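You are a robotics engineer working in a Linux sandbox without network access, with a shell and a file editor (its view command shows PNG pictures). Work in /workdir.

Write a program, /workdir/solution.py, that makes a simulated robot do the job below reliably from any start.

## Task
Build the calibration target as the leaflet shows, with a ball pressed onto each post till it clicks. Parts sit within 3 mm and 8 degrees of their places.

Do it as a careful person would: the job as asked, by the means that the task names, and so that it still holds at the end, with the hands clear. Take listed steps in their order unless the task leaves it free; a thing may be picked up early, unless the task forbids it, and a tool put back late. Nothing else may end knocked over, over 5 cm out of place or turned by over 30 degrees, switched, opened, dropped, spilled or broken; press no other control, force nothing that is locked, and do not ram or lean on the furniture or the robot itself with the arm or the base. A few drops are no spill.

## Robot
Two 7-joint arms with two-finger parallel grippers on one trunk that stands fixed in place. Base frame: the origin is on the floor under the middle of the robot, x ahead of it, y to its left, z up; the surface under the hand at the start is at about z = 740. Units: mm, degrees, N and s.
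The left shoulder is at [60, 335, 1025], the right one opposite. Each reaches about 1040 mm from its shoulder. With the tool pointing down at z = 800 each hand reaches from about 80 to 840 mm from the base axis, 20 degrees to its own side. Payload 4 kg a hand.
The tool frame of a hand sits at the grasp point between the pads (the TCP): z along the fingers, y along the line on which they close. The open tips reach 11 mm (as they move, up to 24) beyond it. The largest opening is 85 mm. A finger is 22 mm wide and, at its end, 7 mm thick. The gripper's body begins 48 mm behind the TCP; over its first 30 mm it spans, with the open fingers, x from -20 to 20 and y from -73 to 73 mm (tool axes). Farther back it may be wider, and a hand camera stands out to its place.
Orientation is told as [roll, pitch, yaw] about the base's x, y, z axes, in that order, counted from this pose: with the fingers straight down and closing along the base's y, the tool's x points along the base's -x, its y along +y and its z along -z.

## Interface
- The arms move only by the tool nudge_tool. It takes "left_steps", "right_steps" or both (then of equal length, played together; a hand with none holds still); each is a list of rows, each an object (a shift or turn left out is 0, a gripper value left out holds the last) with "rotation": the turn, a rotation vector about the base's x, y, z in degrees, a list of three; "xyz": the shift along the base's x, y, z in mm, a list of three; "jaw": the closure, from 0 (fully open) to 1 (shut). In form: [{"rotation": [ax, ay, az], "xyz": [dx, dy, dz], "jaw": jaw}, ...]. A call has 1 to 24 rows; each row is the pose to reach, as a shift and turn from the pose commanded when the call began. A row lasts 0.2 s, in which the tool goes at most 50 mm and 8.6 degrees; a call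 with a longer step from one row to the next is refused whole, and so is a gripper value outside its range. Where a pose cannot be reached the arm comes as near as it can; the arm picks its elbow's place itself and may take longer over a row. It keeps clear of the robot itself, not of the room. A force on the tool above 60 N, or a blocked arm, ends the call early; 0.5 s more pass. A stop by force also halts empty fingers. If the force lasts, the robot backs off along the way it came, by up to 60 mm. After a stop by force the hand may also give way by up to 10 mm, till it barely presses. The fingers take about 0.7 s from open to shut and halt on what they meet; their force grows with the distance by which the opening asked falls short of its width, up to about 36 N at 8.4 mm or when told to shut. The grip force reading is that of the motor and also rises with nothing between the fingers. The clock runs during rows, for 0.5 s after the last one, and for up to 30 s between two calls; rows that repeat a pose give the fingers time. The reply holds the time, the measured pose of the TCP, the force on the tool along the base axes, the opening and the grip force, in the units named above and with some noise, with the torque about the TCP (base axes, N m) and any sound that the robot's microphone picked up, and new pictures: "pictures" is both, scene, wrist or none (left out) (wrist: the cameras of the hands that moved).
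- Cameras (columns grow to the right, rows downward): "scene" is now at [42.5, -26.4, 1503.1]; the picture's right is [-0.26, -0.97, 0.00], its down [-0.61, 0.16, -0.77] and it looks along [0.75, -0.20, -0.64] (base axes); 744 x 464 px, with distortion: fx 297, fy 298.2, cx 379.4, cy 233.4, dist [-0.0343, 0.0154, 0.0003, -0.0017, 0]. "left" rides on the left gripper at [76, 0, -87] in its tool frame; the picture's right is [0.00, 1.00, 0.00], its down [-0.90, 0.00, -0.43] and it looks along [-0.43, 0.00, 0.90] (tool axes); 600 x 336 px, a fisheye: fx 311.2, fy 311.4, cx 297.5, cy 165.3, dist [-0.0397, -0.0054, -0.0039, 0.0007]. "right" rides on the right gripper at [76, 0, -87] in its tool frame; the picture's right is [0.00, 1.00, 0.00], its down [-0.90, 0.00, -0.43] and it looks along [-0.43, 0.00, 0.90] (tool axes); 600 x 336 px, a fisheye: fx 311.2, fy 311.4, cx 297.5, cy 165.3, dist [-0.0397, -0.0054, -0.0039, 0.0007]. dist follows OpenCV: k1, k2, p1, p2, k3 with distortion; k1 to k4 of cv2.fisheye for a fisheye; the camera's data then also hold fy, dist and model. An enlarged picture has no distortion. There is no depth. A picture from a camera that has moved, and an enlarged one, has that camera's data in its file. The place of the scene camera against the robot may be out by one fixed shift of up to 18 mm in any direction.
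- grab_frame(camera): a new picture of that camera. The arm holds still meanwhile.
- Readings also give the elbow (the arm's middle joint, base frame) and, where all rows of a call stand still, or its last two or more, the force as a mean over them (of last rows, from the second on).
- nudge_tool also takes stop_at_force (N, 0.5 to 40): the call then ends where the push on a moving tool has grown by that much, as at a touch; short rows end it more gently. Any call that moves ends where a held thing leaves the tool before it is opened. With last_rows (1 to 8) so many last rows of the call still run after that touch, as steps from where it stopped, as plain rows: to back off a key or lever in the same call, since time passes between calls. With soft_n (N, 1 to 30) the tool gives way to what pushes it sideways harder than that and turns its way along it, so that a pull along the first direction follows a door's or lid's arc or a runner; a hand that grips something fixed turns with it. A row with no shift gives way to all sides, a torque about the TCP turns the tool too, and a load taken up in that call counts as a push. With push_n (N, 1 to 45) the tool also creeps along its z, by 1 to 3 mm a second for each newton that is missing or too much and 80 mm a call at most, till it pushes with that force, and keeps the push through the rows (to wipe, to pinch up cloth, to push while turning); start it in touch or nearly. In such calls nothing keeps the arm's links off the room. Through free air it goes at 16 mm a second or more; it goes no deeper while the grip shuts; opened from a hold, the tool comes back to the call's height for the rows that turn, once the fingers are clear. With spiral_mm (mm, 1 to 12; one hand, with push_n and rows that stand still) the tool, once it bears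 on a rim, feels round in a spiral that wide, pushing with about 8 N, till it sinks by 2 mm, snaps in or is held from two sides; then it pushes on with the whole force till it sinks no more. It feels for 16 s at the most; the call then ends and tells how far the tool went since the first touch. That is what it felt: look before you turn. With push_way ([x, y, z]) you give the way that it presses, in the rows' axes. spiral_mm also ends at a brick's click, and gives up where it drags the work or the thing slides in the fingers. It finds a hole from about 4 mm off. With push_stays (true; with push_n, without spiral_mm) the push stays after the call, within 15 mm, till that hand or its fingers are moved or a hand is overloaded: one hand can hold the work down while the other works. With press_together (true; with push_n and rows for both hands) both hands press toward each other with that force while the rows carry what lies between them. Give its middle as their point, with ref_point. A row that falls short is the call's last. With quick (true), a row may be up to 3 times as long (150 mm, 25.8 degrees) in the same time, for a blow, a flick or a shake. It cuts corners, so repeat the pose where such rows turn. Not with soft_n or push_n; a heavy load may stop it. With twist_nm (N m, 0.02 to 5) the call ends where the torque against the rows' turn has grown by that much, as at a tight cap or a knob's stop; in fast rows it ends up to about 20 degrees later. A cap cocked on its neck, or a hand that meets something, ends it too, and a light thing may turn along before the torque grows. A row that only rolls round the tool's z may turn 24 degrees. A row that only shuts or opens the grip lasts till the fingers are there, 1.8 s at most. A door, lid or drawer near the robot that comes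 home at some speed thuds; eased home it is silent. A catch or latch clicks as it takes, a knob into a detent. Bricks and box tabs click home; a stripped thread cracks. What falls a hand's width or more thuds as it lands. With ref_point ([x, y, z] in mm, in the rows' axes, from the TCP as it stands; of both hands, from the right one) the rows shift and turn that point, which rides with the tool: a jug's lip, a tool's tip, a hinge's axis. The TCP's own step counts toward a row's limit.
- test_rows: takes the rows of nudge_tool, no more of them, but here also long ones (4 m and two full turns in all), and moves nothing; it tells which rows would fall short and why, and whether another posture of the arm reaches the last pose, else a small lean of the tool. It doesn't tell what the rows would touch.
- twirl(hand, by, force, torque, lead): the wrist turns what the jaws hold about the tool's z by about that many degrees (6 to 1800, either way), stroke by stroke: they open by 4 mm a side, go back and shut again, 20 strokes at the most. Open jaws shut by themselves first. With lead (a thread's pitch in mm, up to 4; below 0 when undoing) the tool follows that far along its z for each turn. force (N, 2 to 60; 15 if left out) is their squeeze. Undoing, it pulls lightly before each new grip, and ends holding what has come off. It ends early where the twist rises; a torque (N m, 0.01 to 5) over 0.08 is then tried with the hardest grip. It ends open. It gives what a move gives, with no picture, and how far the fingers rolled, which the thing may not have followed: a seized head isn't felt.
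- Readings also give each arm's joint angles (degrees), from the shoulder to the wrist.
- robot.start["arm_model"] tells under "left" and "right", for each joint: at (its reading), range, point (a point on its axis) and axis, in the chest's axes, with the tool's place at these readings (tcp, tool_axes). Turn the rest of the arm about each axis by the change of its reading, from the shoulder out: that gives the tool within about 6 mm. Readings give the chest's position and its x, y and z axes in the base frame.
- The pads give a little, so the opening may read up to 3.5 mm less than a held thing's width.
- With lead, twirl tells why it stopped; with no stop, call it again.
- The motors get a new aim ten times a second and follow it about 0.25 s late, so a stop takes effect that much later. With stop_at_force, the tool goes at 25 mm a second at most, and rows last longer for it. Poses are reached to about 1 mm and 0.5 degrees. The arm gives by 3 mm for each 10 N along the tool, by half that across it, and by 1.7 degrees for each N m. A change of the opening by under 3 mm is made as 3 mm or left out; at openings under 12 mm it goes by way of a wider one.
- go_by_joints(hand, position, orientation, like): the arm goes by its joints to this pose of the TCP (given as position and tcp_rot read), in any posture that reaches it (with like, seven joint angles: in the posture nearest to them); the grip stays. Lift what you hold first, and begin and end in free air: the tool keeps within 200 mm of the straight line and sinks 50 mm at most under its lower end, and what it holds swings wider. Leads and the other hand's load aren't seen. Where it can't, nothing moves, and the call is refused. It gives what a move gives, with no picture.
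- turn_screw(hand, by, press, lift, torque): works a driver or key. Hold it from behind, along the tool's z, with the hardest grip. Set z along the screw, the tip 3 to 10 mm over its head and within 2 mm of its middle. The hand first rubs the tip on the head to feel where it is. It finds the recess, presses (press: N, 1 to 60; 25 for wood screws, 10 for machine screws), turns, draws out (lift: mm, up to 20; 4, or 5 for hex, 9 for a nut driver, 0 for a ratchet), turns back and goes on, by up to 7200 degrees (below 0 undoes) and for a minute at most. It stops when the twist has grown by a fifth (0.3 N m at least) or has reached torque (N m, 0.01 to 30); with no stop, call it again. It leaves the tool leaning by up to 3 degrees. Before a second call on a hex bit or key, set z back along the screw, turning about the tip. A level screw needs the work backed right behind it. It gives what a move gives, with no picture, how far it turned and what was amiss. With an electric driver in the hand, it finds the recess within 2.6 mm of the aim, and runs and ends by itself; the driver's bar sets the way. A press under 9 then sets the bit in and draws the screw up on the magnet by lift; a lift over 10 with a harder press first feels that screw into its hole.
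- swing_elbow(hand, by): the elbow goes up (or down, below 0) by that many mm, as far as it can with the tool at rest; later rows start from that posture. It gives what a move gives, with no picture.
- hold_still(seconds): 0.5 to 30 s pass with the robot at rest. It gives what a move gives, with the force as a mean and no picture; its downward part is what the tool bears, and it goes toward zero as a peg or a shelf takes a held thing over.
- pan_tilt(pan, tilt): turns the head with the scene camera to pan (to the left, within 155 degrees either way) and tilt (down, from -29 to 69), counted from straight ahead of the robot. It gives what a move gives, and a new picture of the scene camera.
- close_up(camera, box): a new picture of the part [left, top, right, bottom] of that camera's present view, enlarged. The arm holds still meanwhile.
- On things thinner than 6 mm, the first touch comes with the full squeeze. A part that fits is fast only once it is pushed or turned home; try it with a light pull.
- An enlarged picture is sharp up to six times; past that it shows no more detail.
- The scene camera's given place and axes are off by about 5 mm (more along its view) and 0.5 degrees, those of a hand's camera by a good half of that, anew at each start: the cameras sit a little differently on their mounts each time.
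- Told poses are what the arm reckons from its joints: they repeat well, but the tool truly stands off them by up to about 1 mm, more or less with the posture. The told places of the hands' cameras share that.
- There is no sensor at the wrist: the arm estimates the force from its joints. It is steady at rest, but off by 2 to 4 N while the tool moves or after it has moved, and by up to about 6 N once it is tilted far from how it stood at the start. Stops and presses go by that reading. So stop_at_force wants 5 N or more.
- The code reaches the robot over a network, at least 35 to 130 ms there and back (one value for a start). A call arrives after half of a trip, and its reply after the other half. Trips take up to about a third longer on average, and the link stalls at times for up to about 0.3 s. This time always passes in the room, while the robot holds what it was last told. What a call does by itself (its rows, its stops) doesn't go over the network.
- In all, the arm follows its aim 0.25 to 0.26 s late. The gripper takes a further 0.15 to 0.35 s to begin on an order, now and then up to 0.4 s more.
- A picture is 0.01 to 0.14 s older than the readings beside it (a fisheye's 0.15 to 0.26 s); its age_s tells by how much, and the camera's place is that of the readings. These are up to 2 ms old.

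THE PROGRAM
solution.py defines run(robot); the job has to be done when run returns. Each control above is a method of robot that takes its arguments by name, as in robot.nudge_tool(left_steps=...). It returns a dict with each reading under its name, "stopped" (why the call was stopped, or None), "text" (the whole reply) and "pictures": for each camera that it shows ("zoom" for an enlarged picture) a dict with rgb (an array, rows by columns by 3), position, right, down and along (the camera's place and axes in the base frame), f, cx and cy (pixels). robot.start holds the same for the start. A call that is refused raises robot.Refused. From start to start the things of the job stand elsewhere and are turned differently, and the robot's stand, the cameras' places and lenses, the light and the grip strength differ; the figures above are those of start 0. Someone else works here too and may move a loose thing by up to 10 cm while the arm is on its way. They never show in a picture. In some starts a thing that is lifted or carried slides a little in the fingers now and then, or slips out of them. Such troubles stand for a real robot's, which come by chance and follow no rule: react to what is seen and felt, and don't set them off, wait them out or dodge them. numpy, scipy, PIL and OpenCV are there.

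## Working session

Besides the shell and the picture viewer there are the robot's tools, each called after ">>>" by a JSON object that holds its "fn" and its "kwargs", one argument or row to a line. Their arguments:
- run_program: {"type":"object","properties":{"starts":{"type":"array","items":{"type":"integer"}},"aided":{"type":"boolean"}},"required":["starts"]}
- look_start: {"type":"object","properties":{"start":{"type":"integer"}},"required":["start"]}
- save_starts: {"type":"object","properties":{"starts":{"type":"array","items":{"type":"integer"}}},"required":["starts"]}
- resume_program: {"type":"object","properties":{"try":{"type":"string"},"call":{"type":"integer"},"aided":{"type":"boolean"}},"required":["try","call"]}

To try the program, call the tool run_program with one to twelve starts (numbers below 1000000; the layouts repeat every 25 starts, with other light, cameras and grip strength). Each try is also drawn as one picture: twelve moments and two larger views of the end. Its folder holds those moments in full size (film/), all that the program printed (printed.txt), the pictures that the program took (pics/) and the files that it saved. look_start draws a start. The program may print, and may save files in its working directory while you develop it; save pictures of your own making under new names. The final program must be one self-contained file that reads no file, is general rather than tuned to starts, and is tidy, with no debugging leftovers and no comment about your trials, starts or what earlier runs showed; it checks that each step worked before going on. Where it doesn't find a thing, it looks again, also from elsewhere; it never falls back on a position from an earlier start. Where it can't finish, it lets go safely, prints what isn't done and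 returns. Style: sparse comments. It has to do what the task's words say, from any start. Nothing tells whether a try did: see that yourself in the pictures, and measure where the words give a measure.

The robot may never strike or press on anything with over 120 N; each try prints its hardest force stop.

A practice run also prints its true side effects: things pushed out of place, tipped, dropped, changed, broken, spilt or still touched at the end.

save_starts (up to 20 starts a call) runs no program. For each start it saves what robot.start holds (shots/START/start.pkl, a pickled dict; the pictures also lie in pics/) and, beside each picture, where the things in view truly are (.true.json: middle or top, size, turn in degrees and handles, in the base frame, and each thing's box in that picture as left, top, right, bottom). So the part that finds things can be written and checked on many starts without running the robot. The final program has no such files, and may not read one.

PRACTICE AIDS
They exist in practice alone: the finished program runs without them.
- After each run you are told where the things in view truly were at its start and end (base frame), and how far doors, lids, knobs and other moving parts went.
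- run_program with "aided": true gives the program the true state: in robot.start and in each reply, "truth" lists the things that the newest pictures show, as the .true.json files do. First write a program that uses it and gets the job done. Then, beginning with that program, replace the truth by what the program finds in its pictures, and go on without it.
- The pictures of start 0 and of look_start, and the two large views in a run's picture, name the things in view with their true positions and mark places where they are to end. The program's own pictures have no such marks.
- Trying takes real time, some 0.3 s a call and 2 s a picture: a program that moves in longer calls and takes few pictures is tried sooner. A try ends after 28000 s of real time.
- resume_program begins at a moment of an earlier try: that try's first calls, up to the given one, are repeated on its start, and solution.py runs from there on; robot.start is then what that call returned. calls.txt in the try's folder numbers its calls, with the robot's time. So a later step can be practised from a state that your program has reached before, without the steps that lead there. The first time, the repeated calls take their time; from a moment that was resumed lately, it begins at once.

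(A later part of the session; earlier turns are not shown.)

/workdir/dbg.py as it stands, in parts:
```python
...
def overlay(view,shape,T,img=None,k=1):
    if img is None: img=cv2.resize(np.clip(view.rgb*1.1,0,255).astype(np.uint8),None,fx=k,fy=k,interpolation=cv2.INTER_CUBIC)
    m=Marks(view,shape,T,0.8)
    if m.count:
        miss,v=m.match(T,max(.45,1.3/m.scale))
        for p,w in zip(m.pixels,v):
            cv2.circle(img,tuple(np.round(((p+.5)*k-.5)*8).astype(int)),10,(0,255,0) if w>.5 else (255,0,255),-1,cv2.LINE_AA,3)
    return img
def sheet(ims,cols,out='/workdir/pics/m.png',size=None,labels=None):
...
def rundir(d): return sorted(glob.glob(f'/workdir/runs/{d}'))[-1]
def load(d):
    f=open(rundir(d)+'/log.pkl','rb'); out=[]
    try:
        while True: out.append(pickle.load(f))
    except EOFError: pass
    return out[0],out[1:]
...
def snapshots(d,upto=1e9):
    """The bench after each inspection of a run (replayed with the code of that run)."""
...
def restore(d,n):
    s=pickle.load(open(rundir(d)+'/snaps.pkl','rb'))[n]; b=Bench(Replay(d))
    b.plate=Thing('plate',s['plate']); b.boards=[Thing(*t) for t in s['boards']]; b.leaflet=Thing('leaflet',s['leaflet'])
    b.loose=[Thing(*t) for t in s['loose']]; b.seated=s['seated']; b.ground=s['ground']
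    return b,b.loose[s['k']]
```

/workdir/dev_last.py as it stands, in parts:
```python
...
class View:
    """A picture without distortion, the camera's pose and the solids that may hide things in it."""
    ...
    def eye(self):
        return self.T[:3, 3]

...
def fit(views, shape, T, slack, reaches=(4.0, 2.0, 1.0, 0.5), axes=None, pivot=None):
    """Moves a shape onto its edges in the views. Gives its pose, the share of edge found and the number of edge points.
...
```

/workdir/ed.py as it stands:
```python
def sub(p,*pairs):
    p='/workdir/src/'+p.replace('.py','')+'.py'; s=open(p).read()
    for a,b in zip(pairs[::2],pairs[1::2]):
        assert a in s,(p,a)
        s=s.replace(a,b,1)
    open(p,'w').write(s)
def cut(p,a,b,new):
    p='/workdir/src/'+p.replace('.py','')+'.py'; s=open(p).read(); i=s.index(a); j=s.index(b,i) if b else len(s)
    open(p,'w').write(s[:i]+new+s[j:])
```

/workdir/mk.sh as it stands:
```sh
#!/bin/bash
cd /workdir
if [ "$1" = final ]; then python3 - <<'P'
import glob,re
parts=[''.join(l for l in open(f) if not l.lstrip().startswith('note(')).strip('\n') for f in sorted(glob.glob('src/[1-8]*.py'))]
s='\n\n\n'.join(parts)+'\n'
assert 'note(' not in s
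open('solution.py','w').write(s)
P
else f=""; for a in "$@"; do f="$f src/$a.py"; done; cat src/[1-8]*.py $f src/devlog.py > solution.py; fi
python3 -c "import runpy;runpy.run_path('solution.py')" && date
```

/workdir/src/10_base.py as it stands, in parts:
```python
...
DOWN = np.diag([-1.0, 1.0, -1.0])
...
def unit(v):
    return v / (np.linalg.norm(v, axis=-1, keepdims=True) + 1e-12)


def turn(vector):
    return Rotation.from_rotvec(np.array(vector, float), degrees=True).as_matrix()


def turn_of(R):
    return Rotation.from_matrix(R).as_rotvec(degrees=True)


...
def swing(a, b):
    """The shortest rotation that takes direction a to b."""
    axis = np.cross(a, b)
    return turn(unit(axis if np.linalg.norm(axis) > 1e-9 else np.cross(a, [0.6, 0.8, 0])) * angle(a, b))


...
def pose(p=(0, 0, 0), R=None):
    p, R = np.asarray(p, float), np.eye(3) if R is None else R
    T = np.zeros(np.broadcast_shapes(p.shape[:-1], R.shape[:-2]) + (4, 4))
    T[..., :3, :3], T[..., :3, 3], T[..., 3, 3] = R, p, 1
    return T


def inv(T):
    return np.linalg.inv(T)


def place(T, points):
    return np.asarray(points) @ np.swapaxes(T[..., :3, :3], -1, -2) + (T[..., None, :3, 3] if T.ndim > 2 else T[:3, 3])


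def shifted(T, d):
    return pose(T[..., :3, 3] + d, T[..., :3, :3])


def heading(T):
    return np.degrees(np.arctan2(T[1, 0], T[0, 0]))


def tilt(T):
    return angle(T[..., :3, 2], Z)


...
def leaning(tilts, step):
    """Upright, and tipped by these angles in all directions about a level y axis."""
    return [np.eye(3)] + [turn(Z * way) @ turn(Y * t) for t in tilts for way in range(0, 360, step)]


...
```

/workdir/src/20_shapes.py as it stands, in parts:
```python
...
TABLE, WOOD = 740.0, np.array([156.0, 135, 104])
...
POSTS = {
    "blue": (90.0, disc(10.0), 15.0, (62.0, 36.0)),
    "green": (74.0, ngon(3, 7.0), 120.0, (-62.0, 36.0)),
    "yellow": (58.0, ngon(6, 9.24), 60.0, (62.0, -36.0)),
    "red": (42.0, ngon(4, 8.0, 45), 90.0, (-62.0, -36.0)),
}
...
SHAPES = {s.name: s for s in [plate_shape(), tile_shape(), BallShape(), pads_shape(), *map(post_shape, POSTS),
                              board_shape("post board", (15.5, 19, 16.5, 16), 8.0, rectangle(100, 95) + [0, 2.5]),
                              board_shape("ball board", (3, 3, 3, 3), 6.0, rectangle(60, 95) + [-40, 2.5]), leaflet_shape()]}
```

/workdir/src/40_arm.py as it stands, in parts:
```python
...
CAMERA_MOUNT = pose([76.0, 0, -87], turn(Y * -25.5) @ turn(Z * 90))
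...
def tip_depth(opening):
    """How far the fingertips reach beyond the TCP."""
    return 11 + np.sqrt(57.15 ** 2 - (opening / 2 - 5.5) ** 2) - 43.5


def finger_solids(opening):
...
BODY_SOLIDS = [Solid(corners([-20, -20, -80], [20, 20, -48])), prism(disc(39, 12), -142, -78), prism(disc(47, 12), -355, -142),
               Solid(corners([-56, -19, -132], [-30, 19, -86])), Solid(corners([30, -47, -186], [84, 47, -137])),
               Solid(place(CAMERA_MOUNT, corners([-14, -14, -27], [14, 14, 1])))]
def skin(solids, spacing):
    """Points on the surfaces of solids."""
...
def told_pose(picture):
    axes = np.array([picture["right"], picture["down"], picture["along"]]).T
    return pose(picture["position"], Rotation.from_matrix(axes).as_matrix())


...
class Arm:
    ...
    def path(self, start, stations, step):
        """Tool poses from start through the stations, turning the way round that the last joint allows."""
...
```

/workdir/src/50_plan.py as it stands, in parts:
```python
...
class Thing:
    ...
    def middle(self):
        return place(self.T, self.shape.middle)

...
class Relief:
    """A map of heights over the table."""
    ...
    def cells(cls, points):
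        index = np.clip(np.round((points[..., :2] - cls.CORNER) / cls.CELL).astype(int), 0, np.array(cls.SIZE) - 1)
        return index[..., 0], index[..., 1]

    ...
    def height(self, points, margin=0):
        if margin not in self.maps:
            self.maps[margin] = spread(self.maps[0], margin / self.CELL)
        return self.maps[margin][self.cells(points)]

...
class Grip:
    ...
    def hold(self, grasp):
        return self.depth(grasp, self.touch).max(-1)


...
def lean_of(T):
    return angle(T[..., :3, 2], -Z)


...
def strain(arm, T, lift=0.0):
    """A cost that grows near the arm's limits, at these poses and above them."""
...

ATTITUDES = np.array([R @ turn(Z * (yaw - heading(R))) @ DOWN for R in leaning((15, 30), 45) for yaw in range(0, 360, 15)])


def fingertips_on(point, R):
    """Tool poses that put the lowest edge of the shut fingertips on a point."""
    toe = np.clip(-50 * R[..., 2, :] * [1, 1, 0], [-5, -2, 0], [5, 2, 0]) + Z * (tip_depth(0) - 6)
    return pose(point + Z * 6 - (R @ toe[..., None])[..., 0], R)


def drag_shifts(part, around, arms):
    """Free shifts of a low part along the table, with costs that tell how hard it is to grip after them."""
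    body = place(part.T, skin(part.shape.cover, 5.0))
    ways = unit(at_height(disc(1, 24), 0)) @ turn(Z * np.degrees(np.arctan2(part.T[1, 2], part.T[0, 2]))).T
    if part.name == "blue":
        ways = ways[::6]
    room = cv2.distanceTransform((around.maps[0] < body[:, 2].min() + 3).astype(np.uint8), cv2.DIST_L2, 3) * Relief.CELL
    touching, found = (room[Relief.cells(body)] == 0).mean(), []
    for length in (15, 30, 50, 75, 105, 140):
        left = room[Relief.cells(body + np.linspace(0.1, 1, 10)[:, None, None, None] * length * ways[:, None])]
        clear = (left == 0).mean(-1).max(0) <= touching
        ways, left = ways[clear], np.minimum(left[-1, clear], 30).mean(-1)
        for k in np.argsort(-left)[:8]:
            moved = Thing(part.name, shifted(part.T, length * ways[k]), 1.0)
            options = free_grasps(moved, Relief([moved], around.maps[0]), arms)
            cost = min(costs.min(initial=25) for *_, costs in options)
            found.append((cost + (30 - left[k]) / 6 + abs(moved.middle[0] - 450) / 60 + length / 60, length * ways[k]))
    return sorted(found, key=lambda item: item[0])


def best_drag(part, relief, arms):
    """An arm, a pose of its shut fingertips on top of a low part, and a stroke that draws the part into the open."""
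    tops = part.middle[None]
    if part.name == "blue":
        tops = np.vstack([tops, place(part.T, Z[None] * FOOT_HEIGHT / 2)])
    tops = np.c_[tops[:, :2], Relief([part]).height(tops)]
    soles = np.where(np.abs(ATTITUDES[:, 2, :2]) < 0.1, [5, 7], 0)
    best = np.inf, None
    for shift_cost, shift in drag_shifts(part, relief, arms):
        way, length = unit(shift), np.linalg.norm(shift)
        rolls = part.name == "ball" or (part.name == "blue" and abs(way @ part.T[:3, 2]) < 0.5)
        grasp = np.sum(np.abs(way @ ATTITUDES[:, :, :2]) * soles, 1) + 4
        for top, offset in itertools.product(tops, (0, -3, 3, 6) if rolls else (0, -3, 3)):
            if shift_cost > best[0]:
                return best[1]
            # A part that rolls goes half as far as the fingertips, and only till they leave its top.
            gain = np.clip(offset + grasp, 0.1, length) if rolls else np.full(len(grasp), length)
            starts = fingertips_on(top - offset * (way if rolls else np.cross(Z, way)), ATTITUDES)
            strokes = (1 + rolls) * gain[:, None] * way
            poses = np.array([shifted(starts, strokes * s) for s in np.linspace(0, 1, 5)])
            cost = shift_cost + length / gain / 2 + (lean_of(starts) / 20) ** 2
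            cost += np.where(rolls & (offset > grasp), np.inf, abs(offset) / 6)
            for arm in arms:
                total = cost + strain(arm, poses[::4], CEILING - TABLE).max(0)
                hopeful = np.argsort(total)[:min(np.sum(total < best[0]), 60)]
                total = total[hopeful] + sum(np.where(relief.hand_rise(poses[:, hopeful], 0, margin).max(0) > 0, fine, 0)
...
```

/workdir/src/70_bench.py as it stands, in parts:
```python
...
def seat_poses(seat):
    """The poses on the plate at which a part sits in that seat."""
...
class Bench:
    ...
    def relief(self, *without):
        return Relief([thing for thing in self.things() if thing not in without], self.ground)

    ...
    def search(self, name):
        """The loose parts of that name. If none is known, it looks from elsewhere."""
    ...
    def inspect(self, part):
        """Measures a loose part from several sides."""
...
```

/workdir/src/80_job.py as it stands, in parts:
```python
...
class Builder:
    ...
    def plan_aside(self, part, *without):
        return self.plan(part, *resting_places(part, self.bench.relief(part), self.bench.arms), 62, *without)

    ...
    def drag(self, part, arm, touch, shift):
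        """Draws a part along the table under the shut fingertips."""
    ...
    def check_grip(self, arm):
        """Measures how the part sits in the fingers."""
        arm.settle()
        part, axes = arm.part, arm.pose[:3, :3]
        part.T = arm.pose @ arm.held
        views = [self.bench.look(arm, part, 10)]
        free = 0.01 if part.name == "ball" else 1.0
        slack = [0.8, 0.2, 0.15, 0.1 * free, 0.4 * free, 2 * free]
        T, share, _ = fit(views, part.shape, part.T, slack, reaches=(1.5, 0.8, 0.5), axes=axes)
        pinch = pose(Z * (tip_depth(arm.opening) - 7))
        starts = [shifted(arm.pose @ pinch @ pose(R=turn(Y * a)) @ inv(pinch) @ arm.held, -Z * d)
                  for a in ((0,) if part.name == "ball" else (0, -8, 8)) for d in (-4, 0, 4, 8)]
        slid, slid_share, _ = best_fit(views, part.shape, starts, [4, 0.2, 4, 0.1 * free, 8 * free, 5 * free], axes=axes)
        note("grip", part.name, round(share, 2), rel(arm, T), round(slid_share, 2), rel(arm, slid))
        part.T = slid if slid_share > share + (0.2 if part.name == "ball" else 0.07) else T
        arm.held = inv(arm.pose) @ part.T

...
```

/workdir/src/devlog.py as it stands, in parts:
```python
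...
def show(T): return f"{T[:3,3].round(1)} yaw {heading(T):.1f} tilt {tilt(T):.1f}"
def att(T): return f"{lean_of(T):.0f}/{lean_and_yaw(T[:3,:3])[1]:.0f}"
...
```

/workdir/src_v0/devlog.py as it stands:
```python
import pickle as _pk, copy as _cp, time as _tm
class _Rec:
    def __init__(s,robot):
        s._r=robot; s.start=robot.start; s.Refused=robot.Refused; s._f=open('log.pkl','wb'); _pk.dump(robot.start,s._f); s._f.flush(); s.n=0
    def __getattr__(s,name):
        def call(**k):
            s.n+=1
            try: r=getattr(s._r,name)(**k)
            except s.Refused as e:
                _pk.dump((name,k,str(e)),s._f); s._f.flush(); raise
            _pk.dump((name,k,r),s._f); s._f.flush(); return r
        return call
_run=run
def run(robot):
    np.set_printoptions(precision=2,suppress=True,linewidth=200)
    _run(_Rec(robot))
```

View /workdir/pics/m.png

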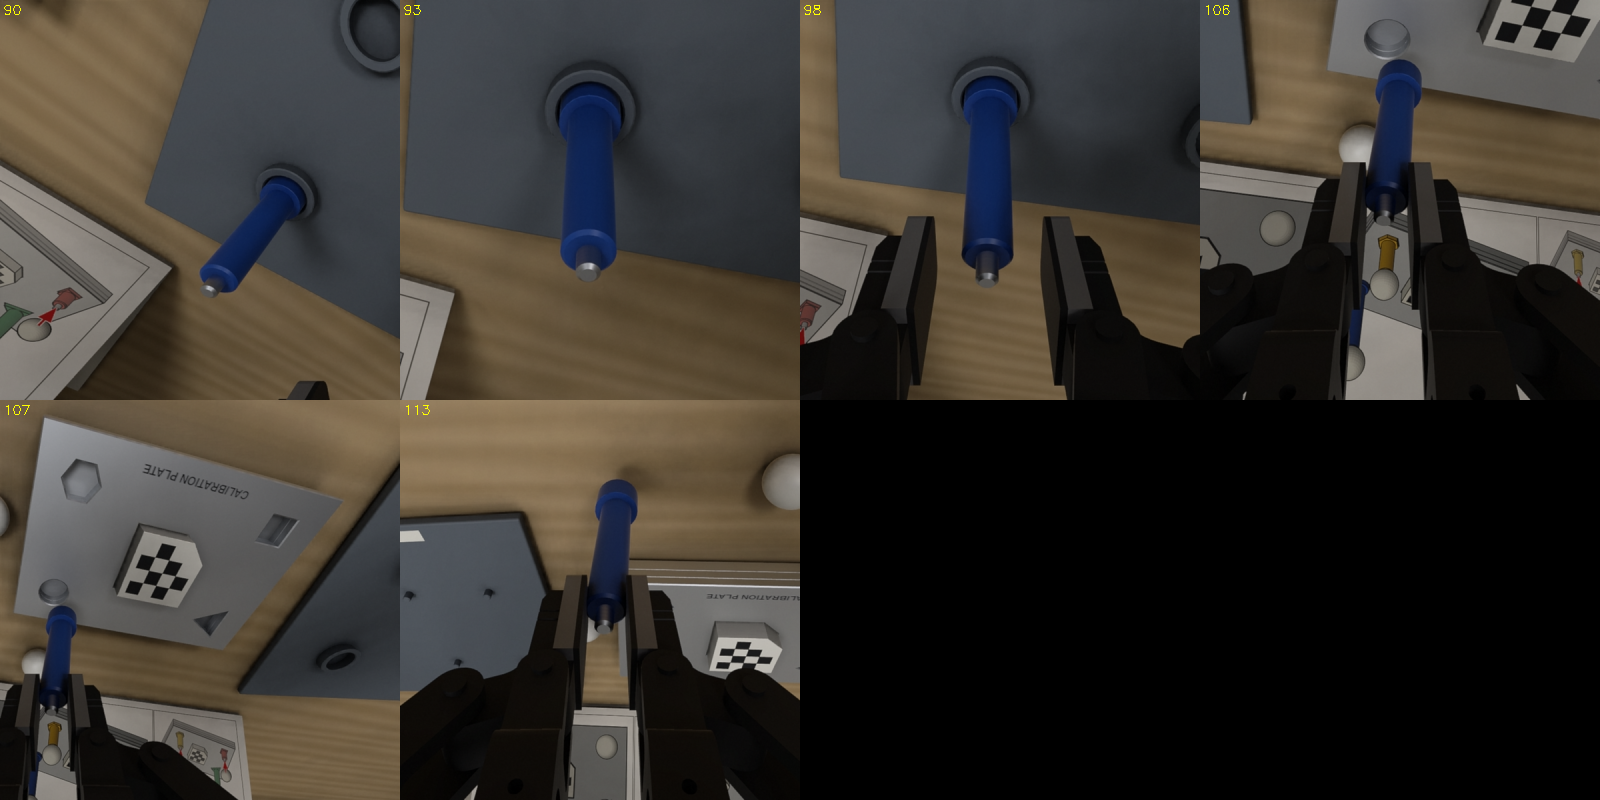

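```bash
cd /workdir && cat > t26.py <<'E'
exec(open('dbg.py').read())
d='runs/028_start123/pics/'
ims=[]
for f in ('128_zoom','136_zoom'):
    p=json.load(open(d+f+'.json')); p['rgb']=cv2.imread(d+f+'.png')[...,::-1].copy()
    T=told_pose(p); v=View(p,T); A=T@inv(CAMERA_MOUNT)
    v.screens=[(s,A) for s in finger_solids(14)+BODY_SOLIDS[:2]]
    tip=place(A,Z*(tip_depth(14)-7)); sh=SHAPES['blue']
    res=[]
    for dd in (0,4,8,13,18,23):
        t=time.time()
        for a in (0,-8,8):
            P=pose(tip-Z*(60+dd)); pinch=pose(Z*(tip_depth(14)-7)); P=A@pinch@pose(R=turn(Y*a))@inv(pinch)@inv(A)@P
            F,share,_=fit([v],sh,P,[4,2,4,3,8,5],axes=A[:3,:3])
            res.append((share,dd,a,F)); print(f,dd,a,round(share,2),place(inv(F),tip).round(1),tilt(F).round(1),turn_of(A[:3,:3].T@swing(Z,F[:3,2])@A[:3,:3]).round(1))
        print(time.time()-t)
    ims.append(overlay(v,sh,max(res,key=lambda r:r[0])[3]))
sheet(ims,2)
E
python3 t26.py; grep -h " grip " runs/0{11,12,13,16,18,19,20,21,22,26,27,29}*/notes.txt | awk '{print $3, $4}' | python3 -c "
import sys,collections,numpy as np
D=collections.defaultdict(list)
for l in sys.stdin:
    a,b=l.split(); D[a].append(float(b))
for k,v in D.items(): print(k,len(v),np.percentile(v,[0,1,3,10,50]))"
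```

```text
128_zoom 0 0 0.26 [-0.4  1.1 61.3] 3.4 [-3.  -1.4  0.8]
128_zoom 0 -8 0.27 [-0.9  1.  62.2] 5.7 [-3.2 -4.7  0.8]
128_zoom 0 8 0.16 [ 0.6  0.8 61.1] 7.4 [-2.   7.2  0.5]
0.0818624496459961
128_zoom 4 0 0.25 [-1.1  0.5 64.5] 4.1 [-2.7 -3.   0.7]
128_zoom 4 -8 0.26 [-1.7  0.9 66.8] 7.2 [-3.5 -6.3  0.9]
128_zoom 4 8 0.15 [-1.3  0.7 66. ] 10.8 [-2.2 10.6  0.6]
0.08169054985046387
128_zoom 8 0 0.19 [-0.7  0.9 68.5] 3.2 [-2.9  0.9  0.8]
128_zoom 8 -8 0.3 [-2.8  1.4 72.9] 9.2 [-4.3 -8.1  1.1]
128_zoom 8 8 0.13 [-0.9  0.6 68.5] 8.8 [-1.9  8.6  0.5]
0.06017923355102539
128_zoom 13 0 0.18 [ 0.4  1.3 72.4] 4.1 [-3.  -2.7  0.8]
128_zoom 13 -8 0.51 [-5.7  1.  80.3] 9.8 [-4.2 -8.8  1.1]
128_zoom 13 8 0.14 [ 1.5  0.3 72.1] 4.1 [ 0.8  4.  -0.2]
0.05884552001953125
128_zoom 18 0 0.2 [-1.3  1.3 78.8] 3.8 [-3.5  0.9  0.9]
128_zoom 18 -8 0.3 [-3.1  1.1 79.7] 8.5 [-3.9 -7.5  1. ]
128_zoom 18 8 0.15 [ 0.8  0.2 78.7] 10.2 [ 0.2 10.2 -0. ]
0.07175922393798828
128_zoom 23 0 0.13 [-0.6 -0.  82.4] 1.3 [-1.   0.8  0.3]
128_zoom 23 -8 0.21 [-2.1  1.3 84.4] 8.7 [-3.9 -7.7  1. ]
128_zoom 23 8 0.14 [-1.  -1.1 83.4] 9.3 [ 1.3  9.1 -0.3]
0.09014415740966797
136_zoom 0 0 0.21 [-0.2  0.7 60.4] 2.3 [ 1.2 -2.  -0.3]
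136_zoom 0 -8 0.2 [-1.9  0.9 62.2] 5.2 [ 0.8 -5.2  0.1]
136_zoom 0 8 0.14 [-1.   0.8 60.2] 9.8 [ 1.6  9.6 -1. ]
0.08837532997131348
136_zoom 4 0 0.14 [-0.5  0.9 64.7] 1.1 [ 1.   0.4 -0.3]
136_zoom 4 -8 0.15 [-1.7  1.5 66. ] 7.5 [-0.7 -7.5  0.6]
136_zoom 4 8 0.13 [-2.   0.7 64.6] 5.1 [ 1.2  5.  -0.6]
0.08565235137939453
136_zoom 8 0 0.14 [-0.4  1.  68.6] 1.1 [ 0.8 -0.7 -0.2]
136_zoom 8 -8 0.21 [-0.6  0.7 70.8] 10.6 [  0.5 -10.6   0.5]
136_zoom 8 8 0.12 [ 0.   0.2 67.5] 8.6 [-1.6  8.4  0. ]
0.0888066291809082
136_zoom 13 0 0.12 [ 0.6  0.3 72.3] 4.6 [ 1.4 -4.4 -0.2]
136_zoom 13 -8 0.35 [-4.1  1.5 78.5] 10.8 [ -0.4 -10.7   0.8]
136_zoom 13 8 0.11 [ 1.4 -0.3 72.3] 7.4 [-1.1  7.3 -0.1]
0.0844881534576416
136_zoom 18 0 0.16 [ 1.7  0.2 76.5] 1.7 [-1.7  0.   0.5]
136_zoom 18 -8 0.21 [-2.6  1.8 79.5] 6.2 [-0.3 -6.2  0.4]
136_zoom 18 8 0.11 [ 0.4 -0.1 77.3] 9.0 [-1.3  8.9 -0.1]
0.08884167671203613
136_zoom 23 0 0.08 [-0.2  0.1 82. ] 1.0 [ 1.  -0.  -0.3]
136_zoom 23 -8 0.15 [-0.9  1.6 83.4] 9.7 [-0.3 -9.6  0.6]
136_zoom 23 8 0.1 [ 0.6 -0.1 81.9] 7.7 [-1.3  7.6 -0.1]
0.0863656997680664
tile 175 [0.12   0.3102 0.651  0.87   0.91  ]
blue 163 [0.12   0.212  0.3718 0.582  0.69  ]
green 198 [0.26   0.3988 0.48   0.607  0.73  ]
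yellow 169 [0.1    0.2416 0.4604 0.62   0.71  ]
red 177 [0.31   0.5884 0.6628 0.7    0.79  ]
ball 1018 [0.02  0.09  0.12  0.497 0.82 ]
```

```bash
cd /workdir && cat > t27.py <<'E'
# chain of plans from far poses
exec(open('dbg.py').read())
d='029_start117'
S=pickle.load(open(rundir(d)+'/snaps.pkl','rb')) if os.path.exists(rundir(d)+'/snaps.pkl') else snapshots(d)
name,count,seed=sys.argv[1],int(sys.argv[2]),int(sys.argv[3]); lying=len(sys.argv)>4
n=[n for n,s in S.items() if s['loose'][s['k']][0]==name][0]
seat=name if name!='ball' else 'red ball'
rng=np.random.default_rng(seed)
def lie(name):
    if not lying: return np.eye(3)
    if name=='ball': return turn(Y*rng.choice([104,106,134,172]))
    foot=POSTS[name][1]; flat=turn(Z*-np.degrees(np.arctan2(*(foot[0]+foot[1])[::-1])))
    return turn(Y*{'blue':92.3,'green':90,'yellow':93,'red':92}[name])@flat
hist=collections.Counter()
for k in range(count):
    b,part=restore(d,n); B=Builder(b); R=b.relief(part)
    if k==0: print(show(b.leaflet.T),[ (x,b.ground[Relief.cells(np.array([x,-200.,0]))]) for x in range(960,1120,20)])
    while True:
        Rm=turn(Z*rng.uniform(0,360))@lie(part.name); p=np.array([rng.uniform(780,990),rng.uniform(-520,560),0.])
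        if k==0 and name=='tile': Rm=turn(Z*148); p=np.array([965.,-159,0])
        T=pose(p-Rm@part.shape.middle,Rm); body=place(T,skin(part.shape.cover,4.0)); h=R.height(body,2)
        if h.max()>TABLE: 
            if k==0 and name=='tile': print('overlap',h.max())
            else: continue
        T=shifted(T,Z*(TABLE-place(T,part.shape.body)[:,2].min())); break
    part.T=T; log=[]; t0=time.time(); first=(part.middle.round().tolist(),round(tilt(T)),round(heading(T)))
    for step in range(8):
        goals=b.plate.T@seat_poses(seat)
        plan=B.plan(part,goals,0.,35) if tilt(part.T)<35 else None
        if plan: log.append(f'insert {plan.cost:.0f}'); break
        plan=B.plan_aside(part)
        if plan:
            log.append(f'{plan.arm.name[0]}{plan.cost:.0f} {att(part.T@plan.grasp)}>{lean_of(plan.goal@plan.grasp):.0f} h{plan.grip.hold(plan.grasp):.0f} t{tilt(plan.goal):.0f}')
            part.T=plan.goal
            if part.name=='ball' and tilt(part.T)<25: part.T=pose(part.T[:3,3]*[1,1,0]+Z*752)
            continue
        if name in POSTS and tilt(part.T)<35: log.append('STUCK standing'); break
        try: a,S_,s=best_drag(part,b.relief(part),b.arms)
        except Trouble: log.append('STUCK'); break
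        rolls=part.name=='ball' or (part.name=='blue' and abs(unit(s)@part.T[:3,2])<.5)
        part.T=shifted(part.T,s/(1+rolls)); log.append(f'drag {a.name[0]} {att(S_)} {s[:2].round()}')
    hist[len(log) if 'insert' in log[-1] else 'fail']+=1
    print(first,' | '.join(log),round(time.time()-t0),flush=True)
print(hist)
E
python3 t27.py tile 14 1; (python3 t27.py ball 14 1 > /tmp/a.txt & python3 t27.py yellow 14 1 > /tmp/b.txt; wait); cat /tmp/a.txt /tmp/b.txt | cut -c1-160
```

```text
[839.2  96.7 740. ] yaw -89.9 tilt 0.0 [(960, 740.0), (980, 740.0), (1000, 740.0), (1020, 740.0), (1040, 740.0), (1060, 1010.0), (1080, 1010.0), (1100, 1010.0)]
([965.0, -159.0, 749.0], 0, 148) STUCK 3
([946.0, -193.0, 749.0], 0, 119) r8 38/29>38 h9 t0 | insert 1 1
([882.0, 539.0, 749.0], 0, 101) l5 30/-169>30 h8 t0 | insert 2 1
([814.0, 528.0, 749.0], 0, 100) insert 6 0
([804.0, 153.0, 749.0], 0, -174) insert 3 0
([909.0, 471.0, 749.0], 0, -80) insert 5 0
([915.0, 401.0, 749.0], 0, 22) insert 6 0
([835.0, 387.0, 749.0], 0, -147) insert 4 0
([820.0, 347.0, 749.0], 0, -77) insert 2 0
([797.0, 404.0, 749.0], 0, 69) insert 4 0
([781.0, 177.0, 749.0], 0, 99) insert 4 0
([955.0, -216.0, 749.0], 0, -101) r8 45/-11>45 h9 t0 | insert 1 1
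([914.0, 349.0, 749.0], 0, 77) drag l 30/-90 [-91.  52.] | insert 5 3
([921.0, 473.0, 749.0], 0, 9) insert 7 0
Counter({1: 9, 2: 4, 'fail': 1})
[839.2  96.7 740. ] yaw -89.9 tilt 0.0 [(960, 740.0), (980, 740.0), (1000, 740.0), (1020, 740.0), (1040, 740.0), (1060, 1010.0), (1080, 1010.0), (1100, 1010.0)]
([980.0, -364.0, 752.0], 0, -176) r8 45/-15>45 h7 t0 | insert 2 2
([946.0, -193.0, 752.0], 0, 119) r7 38/-165>38 h7 t0 | insert 0 2
([882.0, 539.0, 752.0], 0, 101) insert 4 0
([814.0, 528.0, 752.0], 0, 100) insert 2 0
([804.0, 153.0, 752.0], 0, -174) insert 2 0
([909.0, 471.0, 752.0], 0, -80) insert 4 0
([915.0, 401.0, 752.0], 0, 22) insert 4 0
([835.0, 387.0, 752.0], 0, -147) insert 2 0
([820.0, 347.0, 752.0], 0, -77) insert 2 0
([797.0, 404.0, 752.0], 0, 69) insert 2 0
([781.0, 177.0, 752.0], 0, 99) insert 2 0
([955.0, -216.0, 752.0], 0, -101) r8 38/-173>38 h7 t0 | insert 0 2
([914.0, 349.0, 752.0], 0, 77) l9 45/-38>45 h5 t0 | insert 0 2
([812.0, 1.0, 752.0], 0, -13) insert 3 0
Counter({1: 10, 2: 4})
[839.2  96.7 740. ] yaw -89.9 tilt 0.0 [(960, 740.0), (980, 740.0), (1000, 740.0), (1020, 740.0), (1040, 740.0), (1060, 1010.0), (1080, 1010.0), (1100, 1010.0)]
([980.0, -364.0, 769.0], 0, -176) r9 45/-11>45 h9 t0 | insert 1 1
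([946.0, -193.0, 769.0], 0, 119) r8 38/-1>38 h9 t0 | insert 1 1
([882.0, 539.0, 769.0], 0, 101) insert 5 0
([814.0, 528.0, 769.0], 0, 100) insert 2 0
([804.0, 153.0, 769.0], 0, -174) insert 2 0
([909.0, 471.0, 769.0], 0, -80) insert 5 0
([915.0, 401.0, 769.0], 0, 22) insert 5 0
([835.0, 387.0, 769.0], 0, -147) insert 2 0
([820.0, 347.0, 769.0], 0, -77) insert 2 0
([797.0, 404.0, 769.0], 0, 69) insert 2 0
([781.0, 177.0, 769.0], 0, 99) insert 2 0
([955.0, -216.0, 769.0], 0, -101) r8 45/-11>45 h9 t0 | insert 1 1
([914.0, 349.0, 769.0], 0, 77) l8 45/-43>45 h9 t0 | insert 1 1
([812.0, 1.0, 769.0], 0, -13) insert 3 0
Counter({1: 10, 2: 4})
```

```bash
cd /workdir && cat > /tmp/e.py <<'E'
exec(open('ed.py').read())
sub('50_plan','''ATTITUDES = np.array([R @ turn(Z * (yaw - heading(R))) @ DOWN for R in leaning((15, 30), 45) for yaw in range(0, 360, 15)])
''','''def attitudes(leans, step):
    return np.array([R @ turn(Z * (yaw - heading(R))) @ DOWN for R in leaning(leans, step) for yaw in range(0, 360, 15)])


ATTITUDES = attitudes((15, 30), 45)
''',
'''        ways, left = ways[clear], np.minimum(left[-1, clear], 30).mean(-1)
        for k in np.argsort(-left)[:8]:
''','''        ways, left = ways[clear], np.minimum(left[-1, clear], 30).mean(-1)
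        unease = (30 - left) / 6 + np.abs(part.middle[0] + length * ways[:, 0] - 450) / 60 + length / 60
        for k in np.argsort(unease)[:8]:
''','''            found.append((cost + (30 - left[k]) / 6 + abs(moved.middle[0] - 450) / 60 + length / 60, length * ways[k]))
''','''            found.append((cost + unease[k], length * ways[k]))
''',
'''    soles = np.where(np.abs(ATTITUDES[:, 2, :2]) < 0.1, [5, 7], 0)
''','''    R = np.vstack([ATTITUDES, attitudes((42, 54), 20)[24:]])
    R = R[np.isfinite(np.min([strain(arm, fingertips_on(tops[0], R)) for arm in arms], 0))]
    soles = np.where(np.abs(R[:, 2, :2]) < 0.1, [5, 7], 0)
''','way @ ATTITUDES[:, :, :2]','way @ R[:, :, :2]','np.cross(Z, way)), ATTITUDES)','np.cross(Z, way)), R)')
sub('80_job','''for d in (-4, 0, 4, 8)]''','''for d in (-4, 0, 4, 8) + (13, 18) * (part.name in POSTS)]''')
E
python3 /tmp/e.py; python3 t27.py tile 14 1; (python3 t27.py tile 30 2 > /tmp/a.txt & python3 t27.py yellow 20 1 L > /tmp/b.txt; wait); cat /tmp/a.txt /tmp/b.txt | grep -v "^([^)]*) insert"| cut -c1-190
```

```text
[839.2  96.7 740. ] yaw -89.9 tilt 0.0 [(960, 740.0), (980, 740.0), (1000, 740.0), (1020, 740.0), (1040, 740.0), (1060, 1010.0), (1080, 1010.0), (1100, 1010.0)]
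([965.0, -159.0, 749.0], 0, 148) drag r 42/-45 [-140.    0.] | insert 5 3
([946.0, -193.0, 749.0], 0, 119) r8 38/29>38 h9 t0 | insert 1 1
([882.0, 539.0, 749.0], 0, 101) l5 30/-169>30 h8 t0 | insert 2 1
([814.0, 528.0, 749.0], 0, 100) insert 6 0
([804.0, 153.0, 749.0], 0, -174) insert 3 0
([909.0, 471.0, 749.0], 0, -80) insert 5 0
([915.0, 401.0, 749.0], 0, 22) insert 6 0
([835.0, 387.0, 749.0], 0, -147) insert 4 0
([820.0, 347.0, 749.0], 0, -77) insert 2 0
([797.0, 404.0, 749.0], 0, 69) insert 4 0
([781.0, 177.0, 749.0], 0, 99) insert 4 0
([955.0, -216.0, 749.0], 0, -101) r8 45/-11>45 h9 t0 | insert 1 1
([914.0, 349.0, 749.0], 0, 77) drag l 30/90 [-101.   27.] | insert 5 3
([921.0, 473.0, 749.0], 0, 9) insert 7 0
Counter({1: 9, 2: 5})
[839.2  96.7 740. ] yaw -89.9 tilt 0.0 [(960, 740.0), (980, 740.0), (1000, 740.0), (1020, 740.0), (1040, 740.0), (1060, 1010.0), (1080, 1010.0), (1100, 1010.0)]
([965.0, -159.0, 749.0], 0, 148) drag r 42/-45 [-140.    0.] | insert 5 4
([792.0, -223.0, 749.0], 0, 68) r3 15/158>15 h10 t0 | insert 2 1
([890.0, -286.0, 749.0], 0, 122) r5 30/32>30 h8 t0 | insert 1 1
([969.0, 382.0, 749.0], 0, 164) l9 45/164>45 h9 t0 | insert 2 1
([983.0, -275.0, 749.0], 0, -178) r10 45/-178>45 h9 t0 | insert 1 1
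([842.0, -509.0, 749.0], 0, 5) drag r 30/-135 [-135.   36.] | r2 0/-85>0 h11 t0 | insert 3 4
([803.0, -458.0, 749.0], 0, -62) r4 23/-62>23 h8 t0 | insert 3 1
([874.0, -176.0, 749.0], 0, -7) drag r 30/120 [-50.   0.] | r4 23/173>23 h8 t0 | insert 2 5
([873.0, -194.0, 749.0], 0, 76) r5 30/166>30 h8 t0 | insert 2 1
([942.0, -451.0, 749.0], 0, -157) drag r 42/-75 [-140.    0.] | insert 2 3
([930.0, -312.0, 749.0], 0, -159) r7 38/-159>38 h9 t0 | insert 1 1
([926.0, -426.0, 749.0], 0, 130) r11 53/-50>53 h7 t0 | insert 3 1
([967.0, -259.0, 749.0], 0, -111) r9 45/-21>45 h9 t0 | insert 2 1
([836.0, -240.0, 749.0], 0, -10) r4 23/170>23 h8 t0 | insert 2 1
Counter({1: 16, 2: 12, 3: 2})
[839.2  96.7 740. ] yaw -89.9 tilt 0.0 [(960, 740.0), (980, 740.0), (1000, 740.0), (1020, 740.0), (1040, 740.0), (1060, 1010.0), (1080, 1010.0), (1100, 1010.0)]
([980.0, -364.0, 748.0], 93, 89) r10 41/-176>53 h5 t0 | insert 1 2
([946.0, -193.0, 748.0], 93, 24) r31 40/-150>40 h3 t92 | l8 55/29>38 h5 t0 | insert 1 2
([882.0, 539.0, 748.0], 93, 6) l29 30/-168>30 h3 t92 | r7 62/-64>30 h5 t0 | insert 1 2
([814.0, 528.0, 748.0], 93, 5) l27 20/-170>20 h4 t92 | r7 62/-65>30 h5 t0 | insert 1 2
([804.0, 153.0, 748.0], 93, 91) l22 19/-174>18 h4 t92 | l7 62/66>30 h5 t0 | insert 1 3
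([909.0, 471.0, 748.0], 93, -176) l29 30/-171>30 h3 t92 | r7 62/-50>30 h5 t0 | insert 1 2
([915.0, 401.0, 748.0], 93, -73) l31 35/24>36 h4 t92 | l7 62/82>30 h5 t0 | insert 1 2
([835.0, 387.0, 748.0], 93, 118) l9 56/-147>38 h5 t0 | insert 1 2
([820.0, 347.0, 748.0], 93, -172) l28 10/-167>10 h3 t92 | r7 62/-62>30 h5 t0 | insert 1 2
([797.0, 404.0, 748.0], 93, -26) l22 20/70>21 h4 t92 | l8 47/39>45 h5 t0 | insert 1 3
([781.0, 177.0, 748.0], 93, 3) l9 56/99>38 h5 t0 | insert 1 1
([955.0, -216.0, 748.0], 93, 164) r31 40/168>40 h3 t92 | r7 55/-56>38 h5 t0 | insert 1 2
([914.0, 349.0, 748.0], 93, -18) drag l 30/90 [-124.   65.] | l22 13/78>14 h4 t92 | l8 47/47>45 h5 t0 | insert 1 6
([921.0, 473.0, 748.0], 93, -86) l31 35/-171>36 h5 t92 | r7 62/-81>30 h5 t0 | insert 1 2
([941.0, -291.0, 748.0], 93, -7) r30 35/179>35 h3 t92 | l7 62/58>30 h5 t0 | insert 1 2
([793.0, 372.0, 748.0], 93, -156) l22 13/-62>14 h4 t92 | l7 62/74>30 h5 t0 | insert 1 3
([859.0, -178.0, 748.0], 93, -36) r31 35/61>36 h4 t92 | r7 62/-76>30 h5 t0 | insert 1 2
([913.0, 355.0, 748.0], 93, -143) l34 42/-50>43 h4 t92 | l7 62/72>30 h5 t0 | insert 1 2
([894.0, -308.0, 748.0], 93, 28) r12 56/121>38 h3 t0 | insert 1 2
([831.0, -243.0, 748.0], 93, -97) r22 20/180>21 h4 t92 | l7 62/59>30 h5 t0 | insert 1 2
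Counter({3: 15, 2: 4, 4: 1})
```

```bash
cd /workdir && cat > /tmp/e.py <<'E'
exec(open('ed.py').read())
sub('50_plan','''    R = np.vstack([ATTITUDES, attitudes((42, 54), 20)[24:]])
''','''    R = attitudes((15, 30, 42, 54), 30)
''')
E
python3 /tmp/e.py; python3 t27.py tile 1 1; cat t8.py | head -30
cat > src/e9.py <<'E'


_att=attitudes
_n=[0]
_adv=Builder.advance
def _a(self,seat):
    global attitudes
    if seat!='tile': raise SystemExit
    if _n[0]<2:
        _n[0]+=1
        b=self.bench; part=b.search('tile')[0]; b.inspect(part)
        attitudes=lambda leans,step: _att((42,) if _n[0]==1 else (54,),30)[24:]
        try: return self.drag(part,*best_drag(part,b.relief(part),b.arms))
        finally: attitudes=_att
    return _adv(self,seat)
Builder.advance=_a
_b=Builder.build
def _bb(self):
    try: _b(self)
    except SystemExit: pass
Builder.build=_bb
E
./mk.sh e9
```

```text
[839.2  96.7 740. ] yaw -89.9 tilt 0.0 [(960, 740.0), (980, 740.0), (1000, 740.0), (1020, 740.0), (1040, 740.0), (1060, 1010.0), (1080, 1010.0), (1100, 1010.0)]
([965.0, -159.0, 749.0], 0, 148) drag r 42/105 [-121.  -70.] | insert 5 4
Counter({2: 1})
exec(open('dbg.py').read())
d=sys.argv[1]
for n in map(int,sys.argv[2:]):
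    b,part=restore(d,n); B=Builder(b); t=time.time()
    p=B.plan_aside(part)
    print(n,part.name,part.middle.round(),p and (round(p.cost,1),p.arm.name,p.grip.opening,att(part.T@p.grasp),p.grip.hold(p.grasp).round(1),round(tilt(p.goal))),round(time.time()-t,1)); t=time.time()
    R=b.relief(part); sh=drag_shifts(part,R,b.arms); print('    ',[(round(c,1),s[:2].round().tolist()) for c,s in sh[:4]],round(time.time()-t,1),end=' ')
    try: a,T,s=best_drag(part,R,b.arms); print(a.name,att(T),(T[:3,3]+T[:3,2]*tip_depth(0)-part.middle).round(),s.round(),round(time.time()-t,1))
    except Trouble as e: print(e)
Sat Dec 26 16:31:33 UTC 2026
```

>>> {"fn": "run_program", "kwargs": {
  "starts": [17,3,1,6],
  "aided": true
}}

```text
start 17: the program ran to its end; ended at 249 s after 132 calls; force stops 0; side effects: none; picture: runs/030_start17/film.png
truly, at the start (base frame, mm): socket plate middle [638.0, 100.0, 751.0], turned -90.0 degrees; red post middle [609.0, 421.0, 770.0], turned -90.0 degrees; yellow post middle [733.0, 184.0, 769.0], turned -47.0 degrees; green post middle [763.0, 32.0, 777.0], turned -133.0 degrees; blue post middle [704.0, 321.0, 794.0], turned -90.0 degrees; chequered tile middle [870.0, -179.0, 749.0], turned 148.0 degrees; white gauge ball middle [658.0, 224.0, 753.0], turned 44.0 degrees; white gauge ball middle [533.0, 174.0, 753.0], turned -78.0 degrees; white gauge ball middle [663.0, -318.0, 753.0], turned 83.0 degrees; white gauge ball middle [792.0, -104.0, 753.0], turned -164.0 degrees; ball board middle [636.0, -128.0, 747.0], turned -81.0 degrees; post board middle [654.0, 371.0, 748.0], turned -90.0 degrees
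truly, at the end (base frame, mm): socket plate middle [638.0, 100.0, 751.0], turned -90.0 degrees; red post middle [609.0, 421.0, 770.0], turned -90.0 degrees; yellow post middle [733.0, 184.0, 769.0], turned -47.0 degrees; green post middle [763.0, 32.0, 777.0], turned -133.0 degrees; blue post middle [704.0, 321.0, 794.0], turned -90.0 degrees; chequered tile middle [638.0, 100.0, 765.0], turned -90.0 degrees; white gauge ball middle [658.0, 224.0, 753.0], turned 44.0 degrees; white gauge ball middle [533.0, 174.0, 753.0], turned -78.0 degrees; white gauge ball middle [663.0, -318.0, 753.0], turned 83.0 degrees; white gauge ball middle [792.0, -104.0, 753.0], turned -164.0 degrees; green hose plug middle [406.0, 792.0, 756.0], turned 0.0 degrees; red hose plug middle [447.0, 792.0, 756.0], turned 0.0 degrees
Not done: blue, green, yellow, red, red ball, yellow ball, green ball, blue ball.

start 3: the program ran to its end; ended at 412 s after 228 calls; force stops 0; side effects: none; picture: runs/030_start3/film.png
truly, at the start (base frame, mm): socket plate middle [638.0, 26.0, 751.0], turned -87.0 degrees; red post middle [618.0, 301.0, 770.0], turned -86.0 degrees; yellow post middle [767.0, 288.0, 778.0], turned -91.0 degrees; green post middle [788.0, 98.0, 777.0], turned 112.0 degrees; blue post middle [720.0, 208.0, 794.0], turned -86.0 degrees; chequered tile middle [763.0, -68.0, 749.0], turned 124.0 degrees; white gauge ball middle [500.0, 69.0, 753.0], turned 5.0 degrees; white gauge ball middle [532.0, -86.0, 753.0], turned -54.0 degrees; white gauge ball middle [576.0, -438.0, 753.0], turned 17.0 degrees; white gauge ball middle [689.0, -113.0, 753.0], turned 92.0 degrees; post board middle [666.0, 255.0, 748.0], turned -86.0 degrees; ball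 board middle [668.0, -265.0, 747.0], turned -90.0 degrees
truly, at the end (base frame, mm): socket plate middle [638.0, 26.0, 751.0], turned -87.0 degrees; red post middle [618.0, 301.0, 770.0], turned -86.0 degrees; yellow post middle [767.0, 288.0, 778.0], turned -91.0 degrees; green post middle [788.0, 98.0, 777.0], turned 112.0 degrees; blue post middle [720.0, 208.0, 794.0], turned -86.0 degrees; chequered tile middle [638.0, 26.0, 765.0], turned -86.0 degrees; white gauge ball middle [500.0, 69.0, 753.0], turned 5.0 degrees; white gauge ball middle [532.0, -86.0, 753.0], turned -54.0 degrees; white gauge ball middle [576.0, -438.0, 753.0], turned 17.0 degrees; white gauge ball middle [689.0, -113.0, 753.0], turned 92.0 degrees; green hose plug middle [406.0, 692.0, 756.0], turned 0.0 degrees; red hose plug middle [447.0, 692.0, 756.0], turned 0.0 degrees
Trying again: the tile part slipped out of the right hand.
Trying again: the tile part has been moved.
Not done: blue, green, yellow, red, red ball, yellow ball, green ball, blue ball.

start 1: the program ran to its end; ended at 253 s after 133 calls; force stops 0; side effects: none; picture: runs/030_start1/film.png
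truly, at the start (base frame, mm): socket plate middle [617.0, 55.0, 751.0], turned -72.0 degrees; red post middle [600.0, 393.0, 770.0], turned -78.0 degrees; yellow post middle [787.0, 472.0, 748.0], turned 104.0 degrees; green post middle [593.0, 174.0, 754.0], turned -153.0 degrees; blue post middle [714.0, 315.0, 794.0], turned -78.0 degrees; chequered tile middle [767.0, -273.0, 758.0], turned 152.0 degrees; white gauge ball middle [494.0, -112.0, 753.0], turned 152.0 degrees; white gauge ball middle [778.0, 6.0, 753.0], turned 5.0 degrees; white gauge ball middle [608.0, -306.0, 762.0], turned -159.0 degrees; white gauge ball middle [589.0, -230.0, 762.0], turned 113.0 degrees; ball board middle [676.0, -224.0, 747.0], turned -87.0 degrees; post board middle [654.0, 354.0, 748.0], turned -78.0 degrees
truly, at the end (base frame, mm): socket plate middle [617.0, 55.0, 751.0], turned -72.0 degrees; red post middle [600.0, 393.0, 770.0], turned -78.0 degrees; yellow post middle [787.0, 472.0, 748.0], turned 104.0 degrees; green post middle [593.0, 174.0, 754.0], turned -152.0 degrees; blue post middle [714.0, 315.0, 794.0], turned -78.0 degrees; chequered tile middle [617.0, 55.0, 765.0], turned -72.0 degrees; white gauge ball middle [494.0, -112.0, 753.0], turned 152.0 degrees; white gauge ball middle [778.0, 6.0, 753.0], turned 5.0 degrees; white gauge ball middle [608.0, -306.0, 762.0], turned -159.0 degrees; white gauge ball middle [589.0, -230.0, 762.0], turned 113.0 degrees; green hose plug middle [406.0, 742.0, 756.0], turned 0.0 degrees; red hose plug middle [447.0, 742.0, 756.0], turned 0.0 degrees
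Not done: blue, green, yellow, red, red ball, yellow ball, green ball, blue ball.

start 6: the program ran to its end; ended at 288 s after 142 calls; force stops 0; side effects: none; picture: runs/030_start6/film.png
truly, at the start (base frame, mm): socket plate middle [640.0, 52.0, 751.0], turned -85.0 degrees; red post middle [610.0, 331.0, 770.0], turned -78.0 degrees; yellow post middle [681.0, 446.0, 769.0], turned 81.0 degrees; green post middle [722.0, 379.0, 786.0], turned -44.0 degrees; blue post middle [723.0, 253.0, 794.0], turned -78.0 degrees; chequered tile middle [665.0, -345.0, 754.0], turned -168.0 degrees; white gauge ball middle [583.0, -198.0, 762.0], turned 105.0 degrees; white gauge ball middle [479.0, -297.0, 753.0], turned 81.0 degrees; white gauge ball middle [622.0, -138.0, 762.0], turned -100.0 degrees; white gauge ball middle [775.0, -46.0, 753.0], turned -103.0 degrees; post board middle [664.0, 292.0, 748.0], turned -78.0 degrees; ball board middle [635.0, -221.0, 747.0], turned -82.0 degrees
truly, at the end (base frame, mm): socket plate middle [640.0, 52.0, 751.0], turned -85.0 degrees; red post middle [610.0, 331.0, 770.0], turned -78.0 degrees; yellow post middle [681.0, 446.0, 769.0], turned 81.0 degrees; green post middle [722.0, 379.0, 786.0], turned -44.0 degrees; blue post middle [723.0, 253.0, 794.0], turned -78.0 degrees; chequered tile middle [640.0, 52.0, 765.0], turned -85.0 degrees; white gauge ball middle [583.0, -198.0, 762.0], turned 105.0 degrees; white gauge ball middle [479.0, -297.0, 753.0], turned 81.0 degrees; white gauge ball middle [622.0, -138.0, 762.0], turned -100.0 degrees; white gauge ball middle [775.0, -46.0, 753.0], turned -103.0 degrees; green hose plug middle [406.0, 742.0, 756.0], turned 0.0 degrees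; red hose plug middle [447.0, 742.0, 756.0], turned 0.0 degrees
Not done: blue, green, yellow, red, red ball, yellow ball, green ball, blue ball.
```

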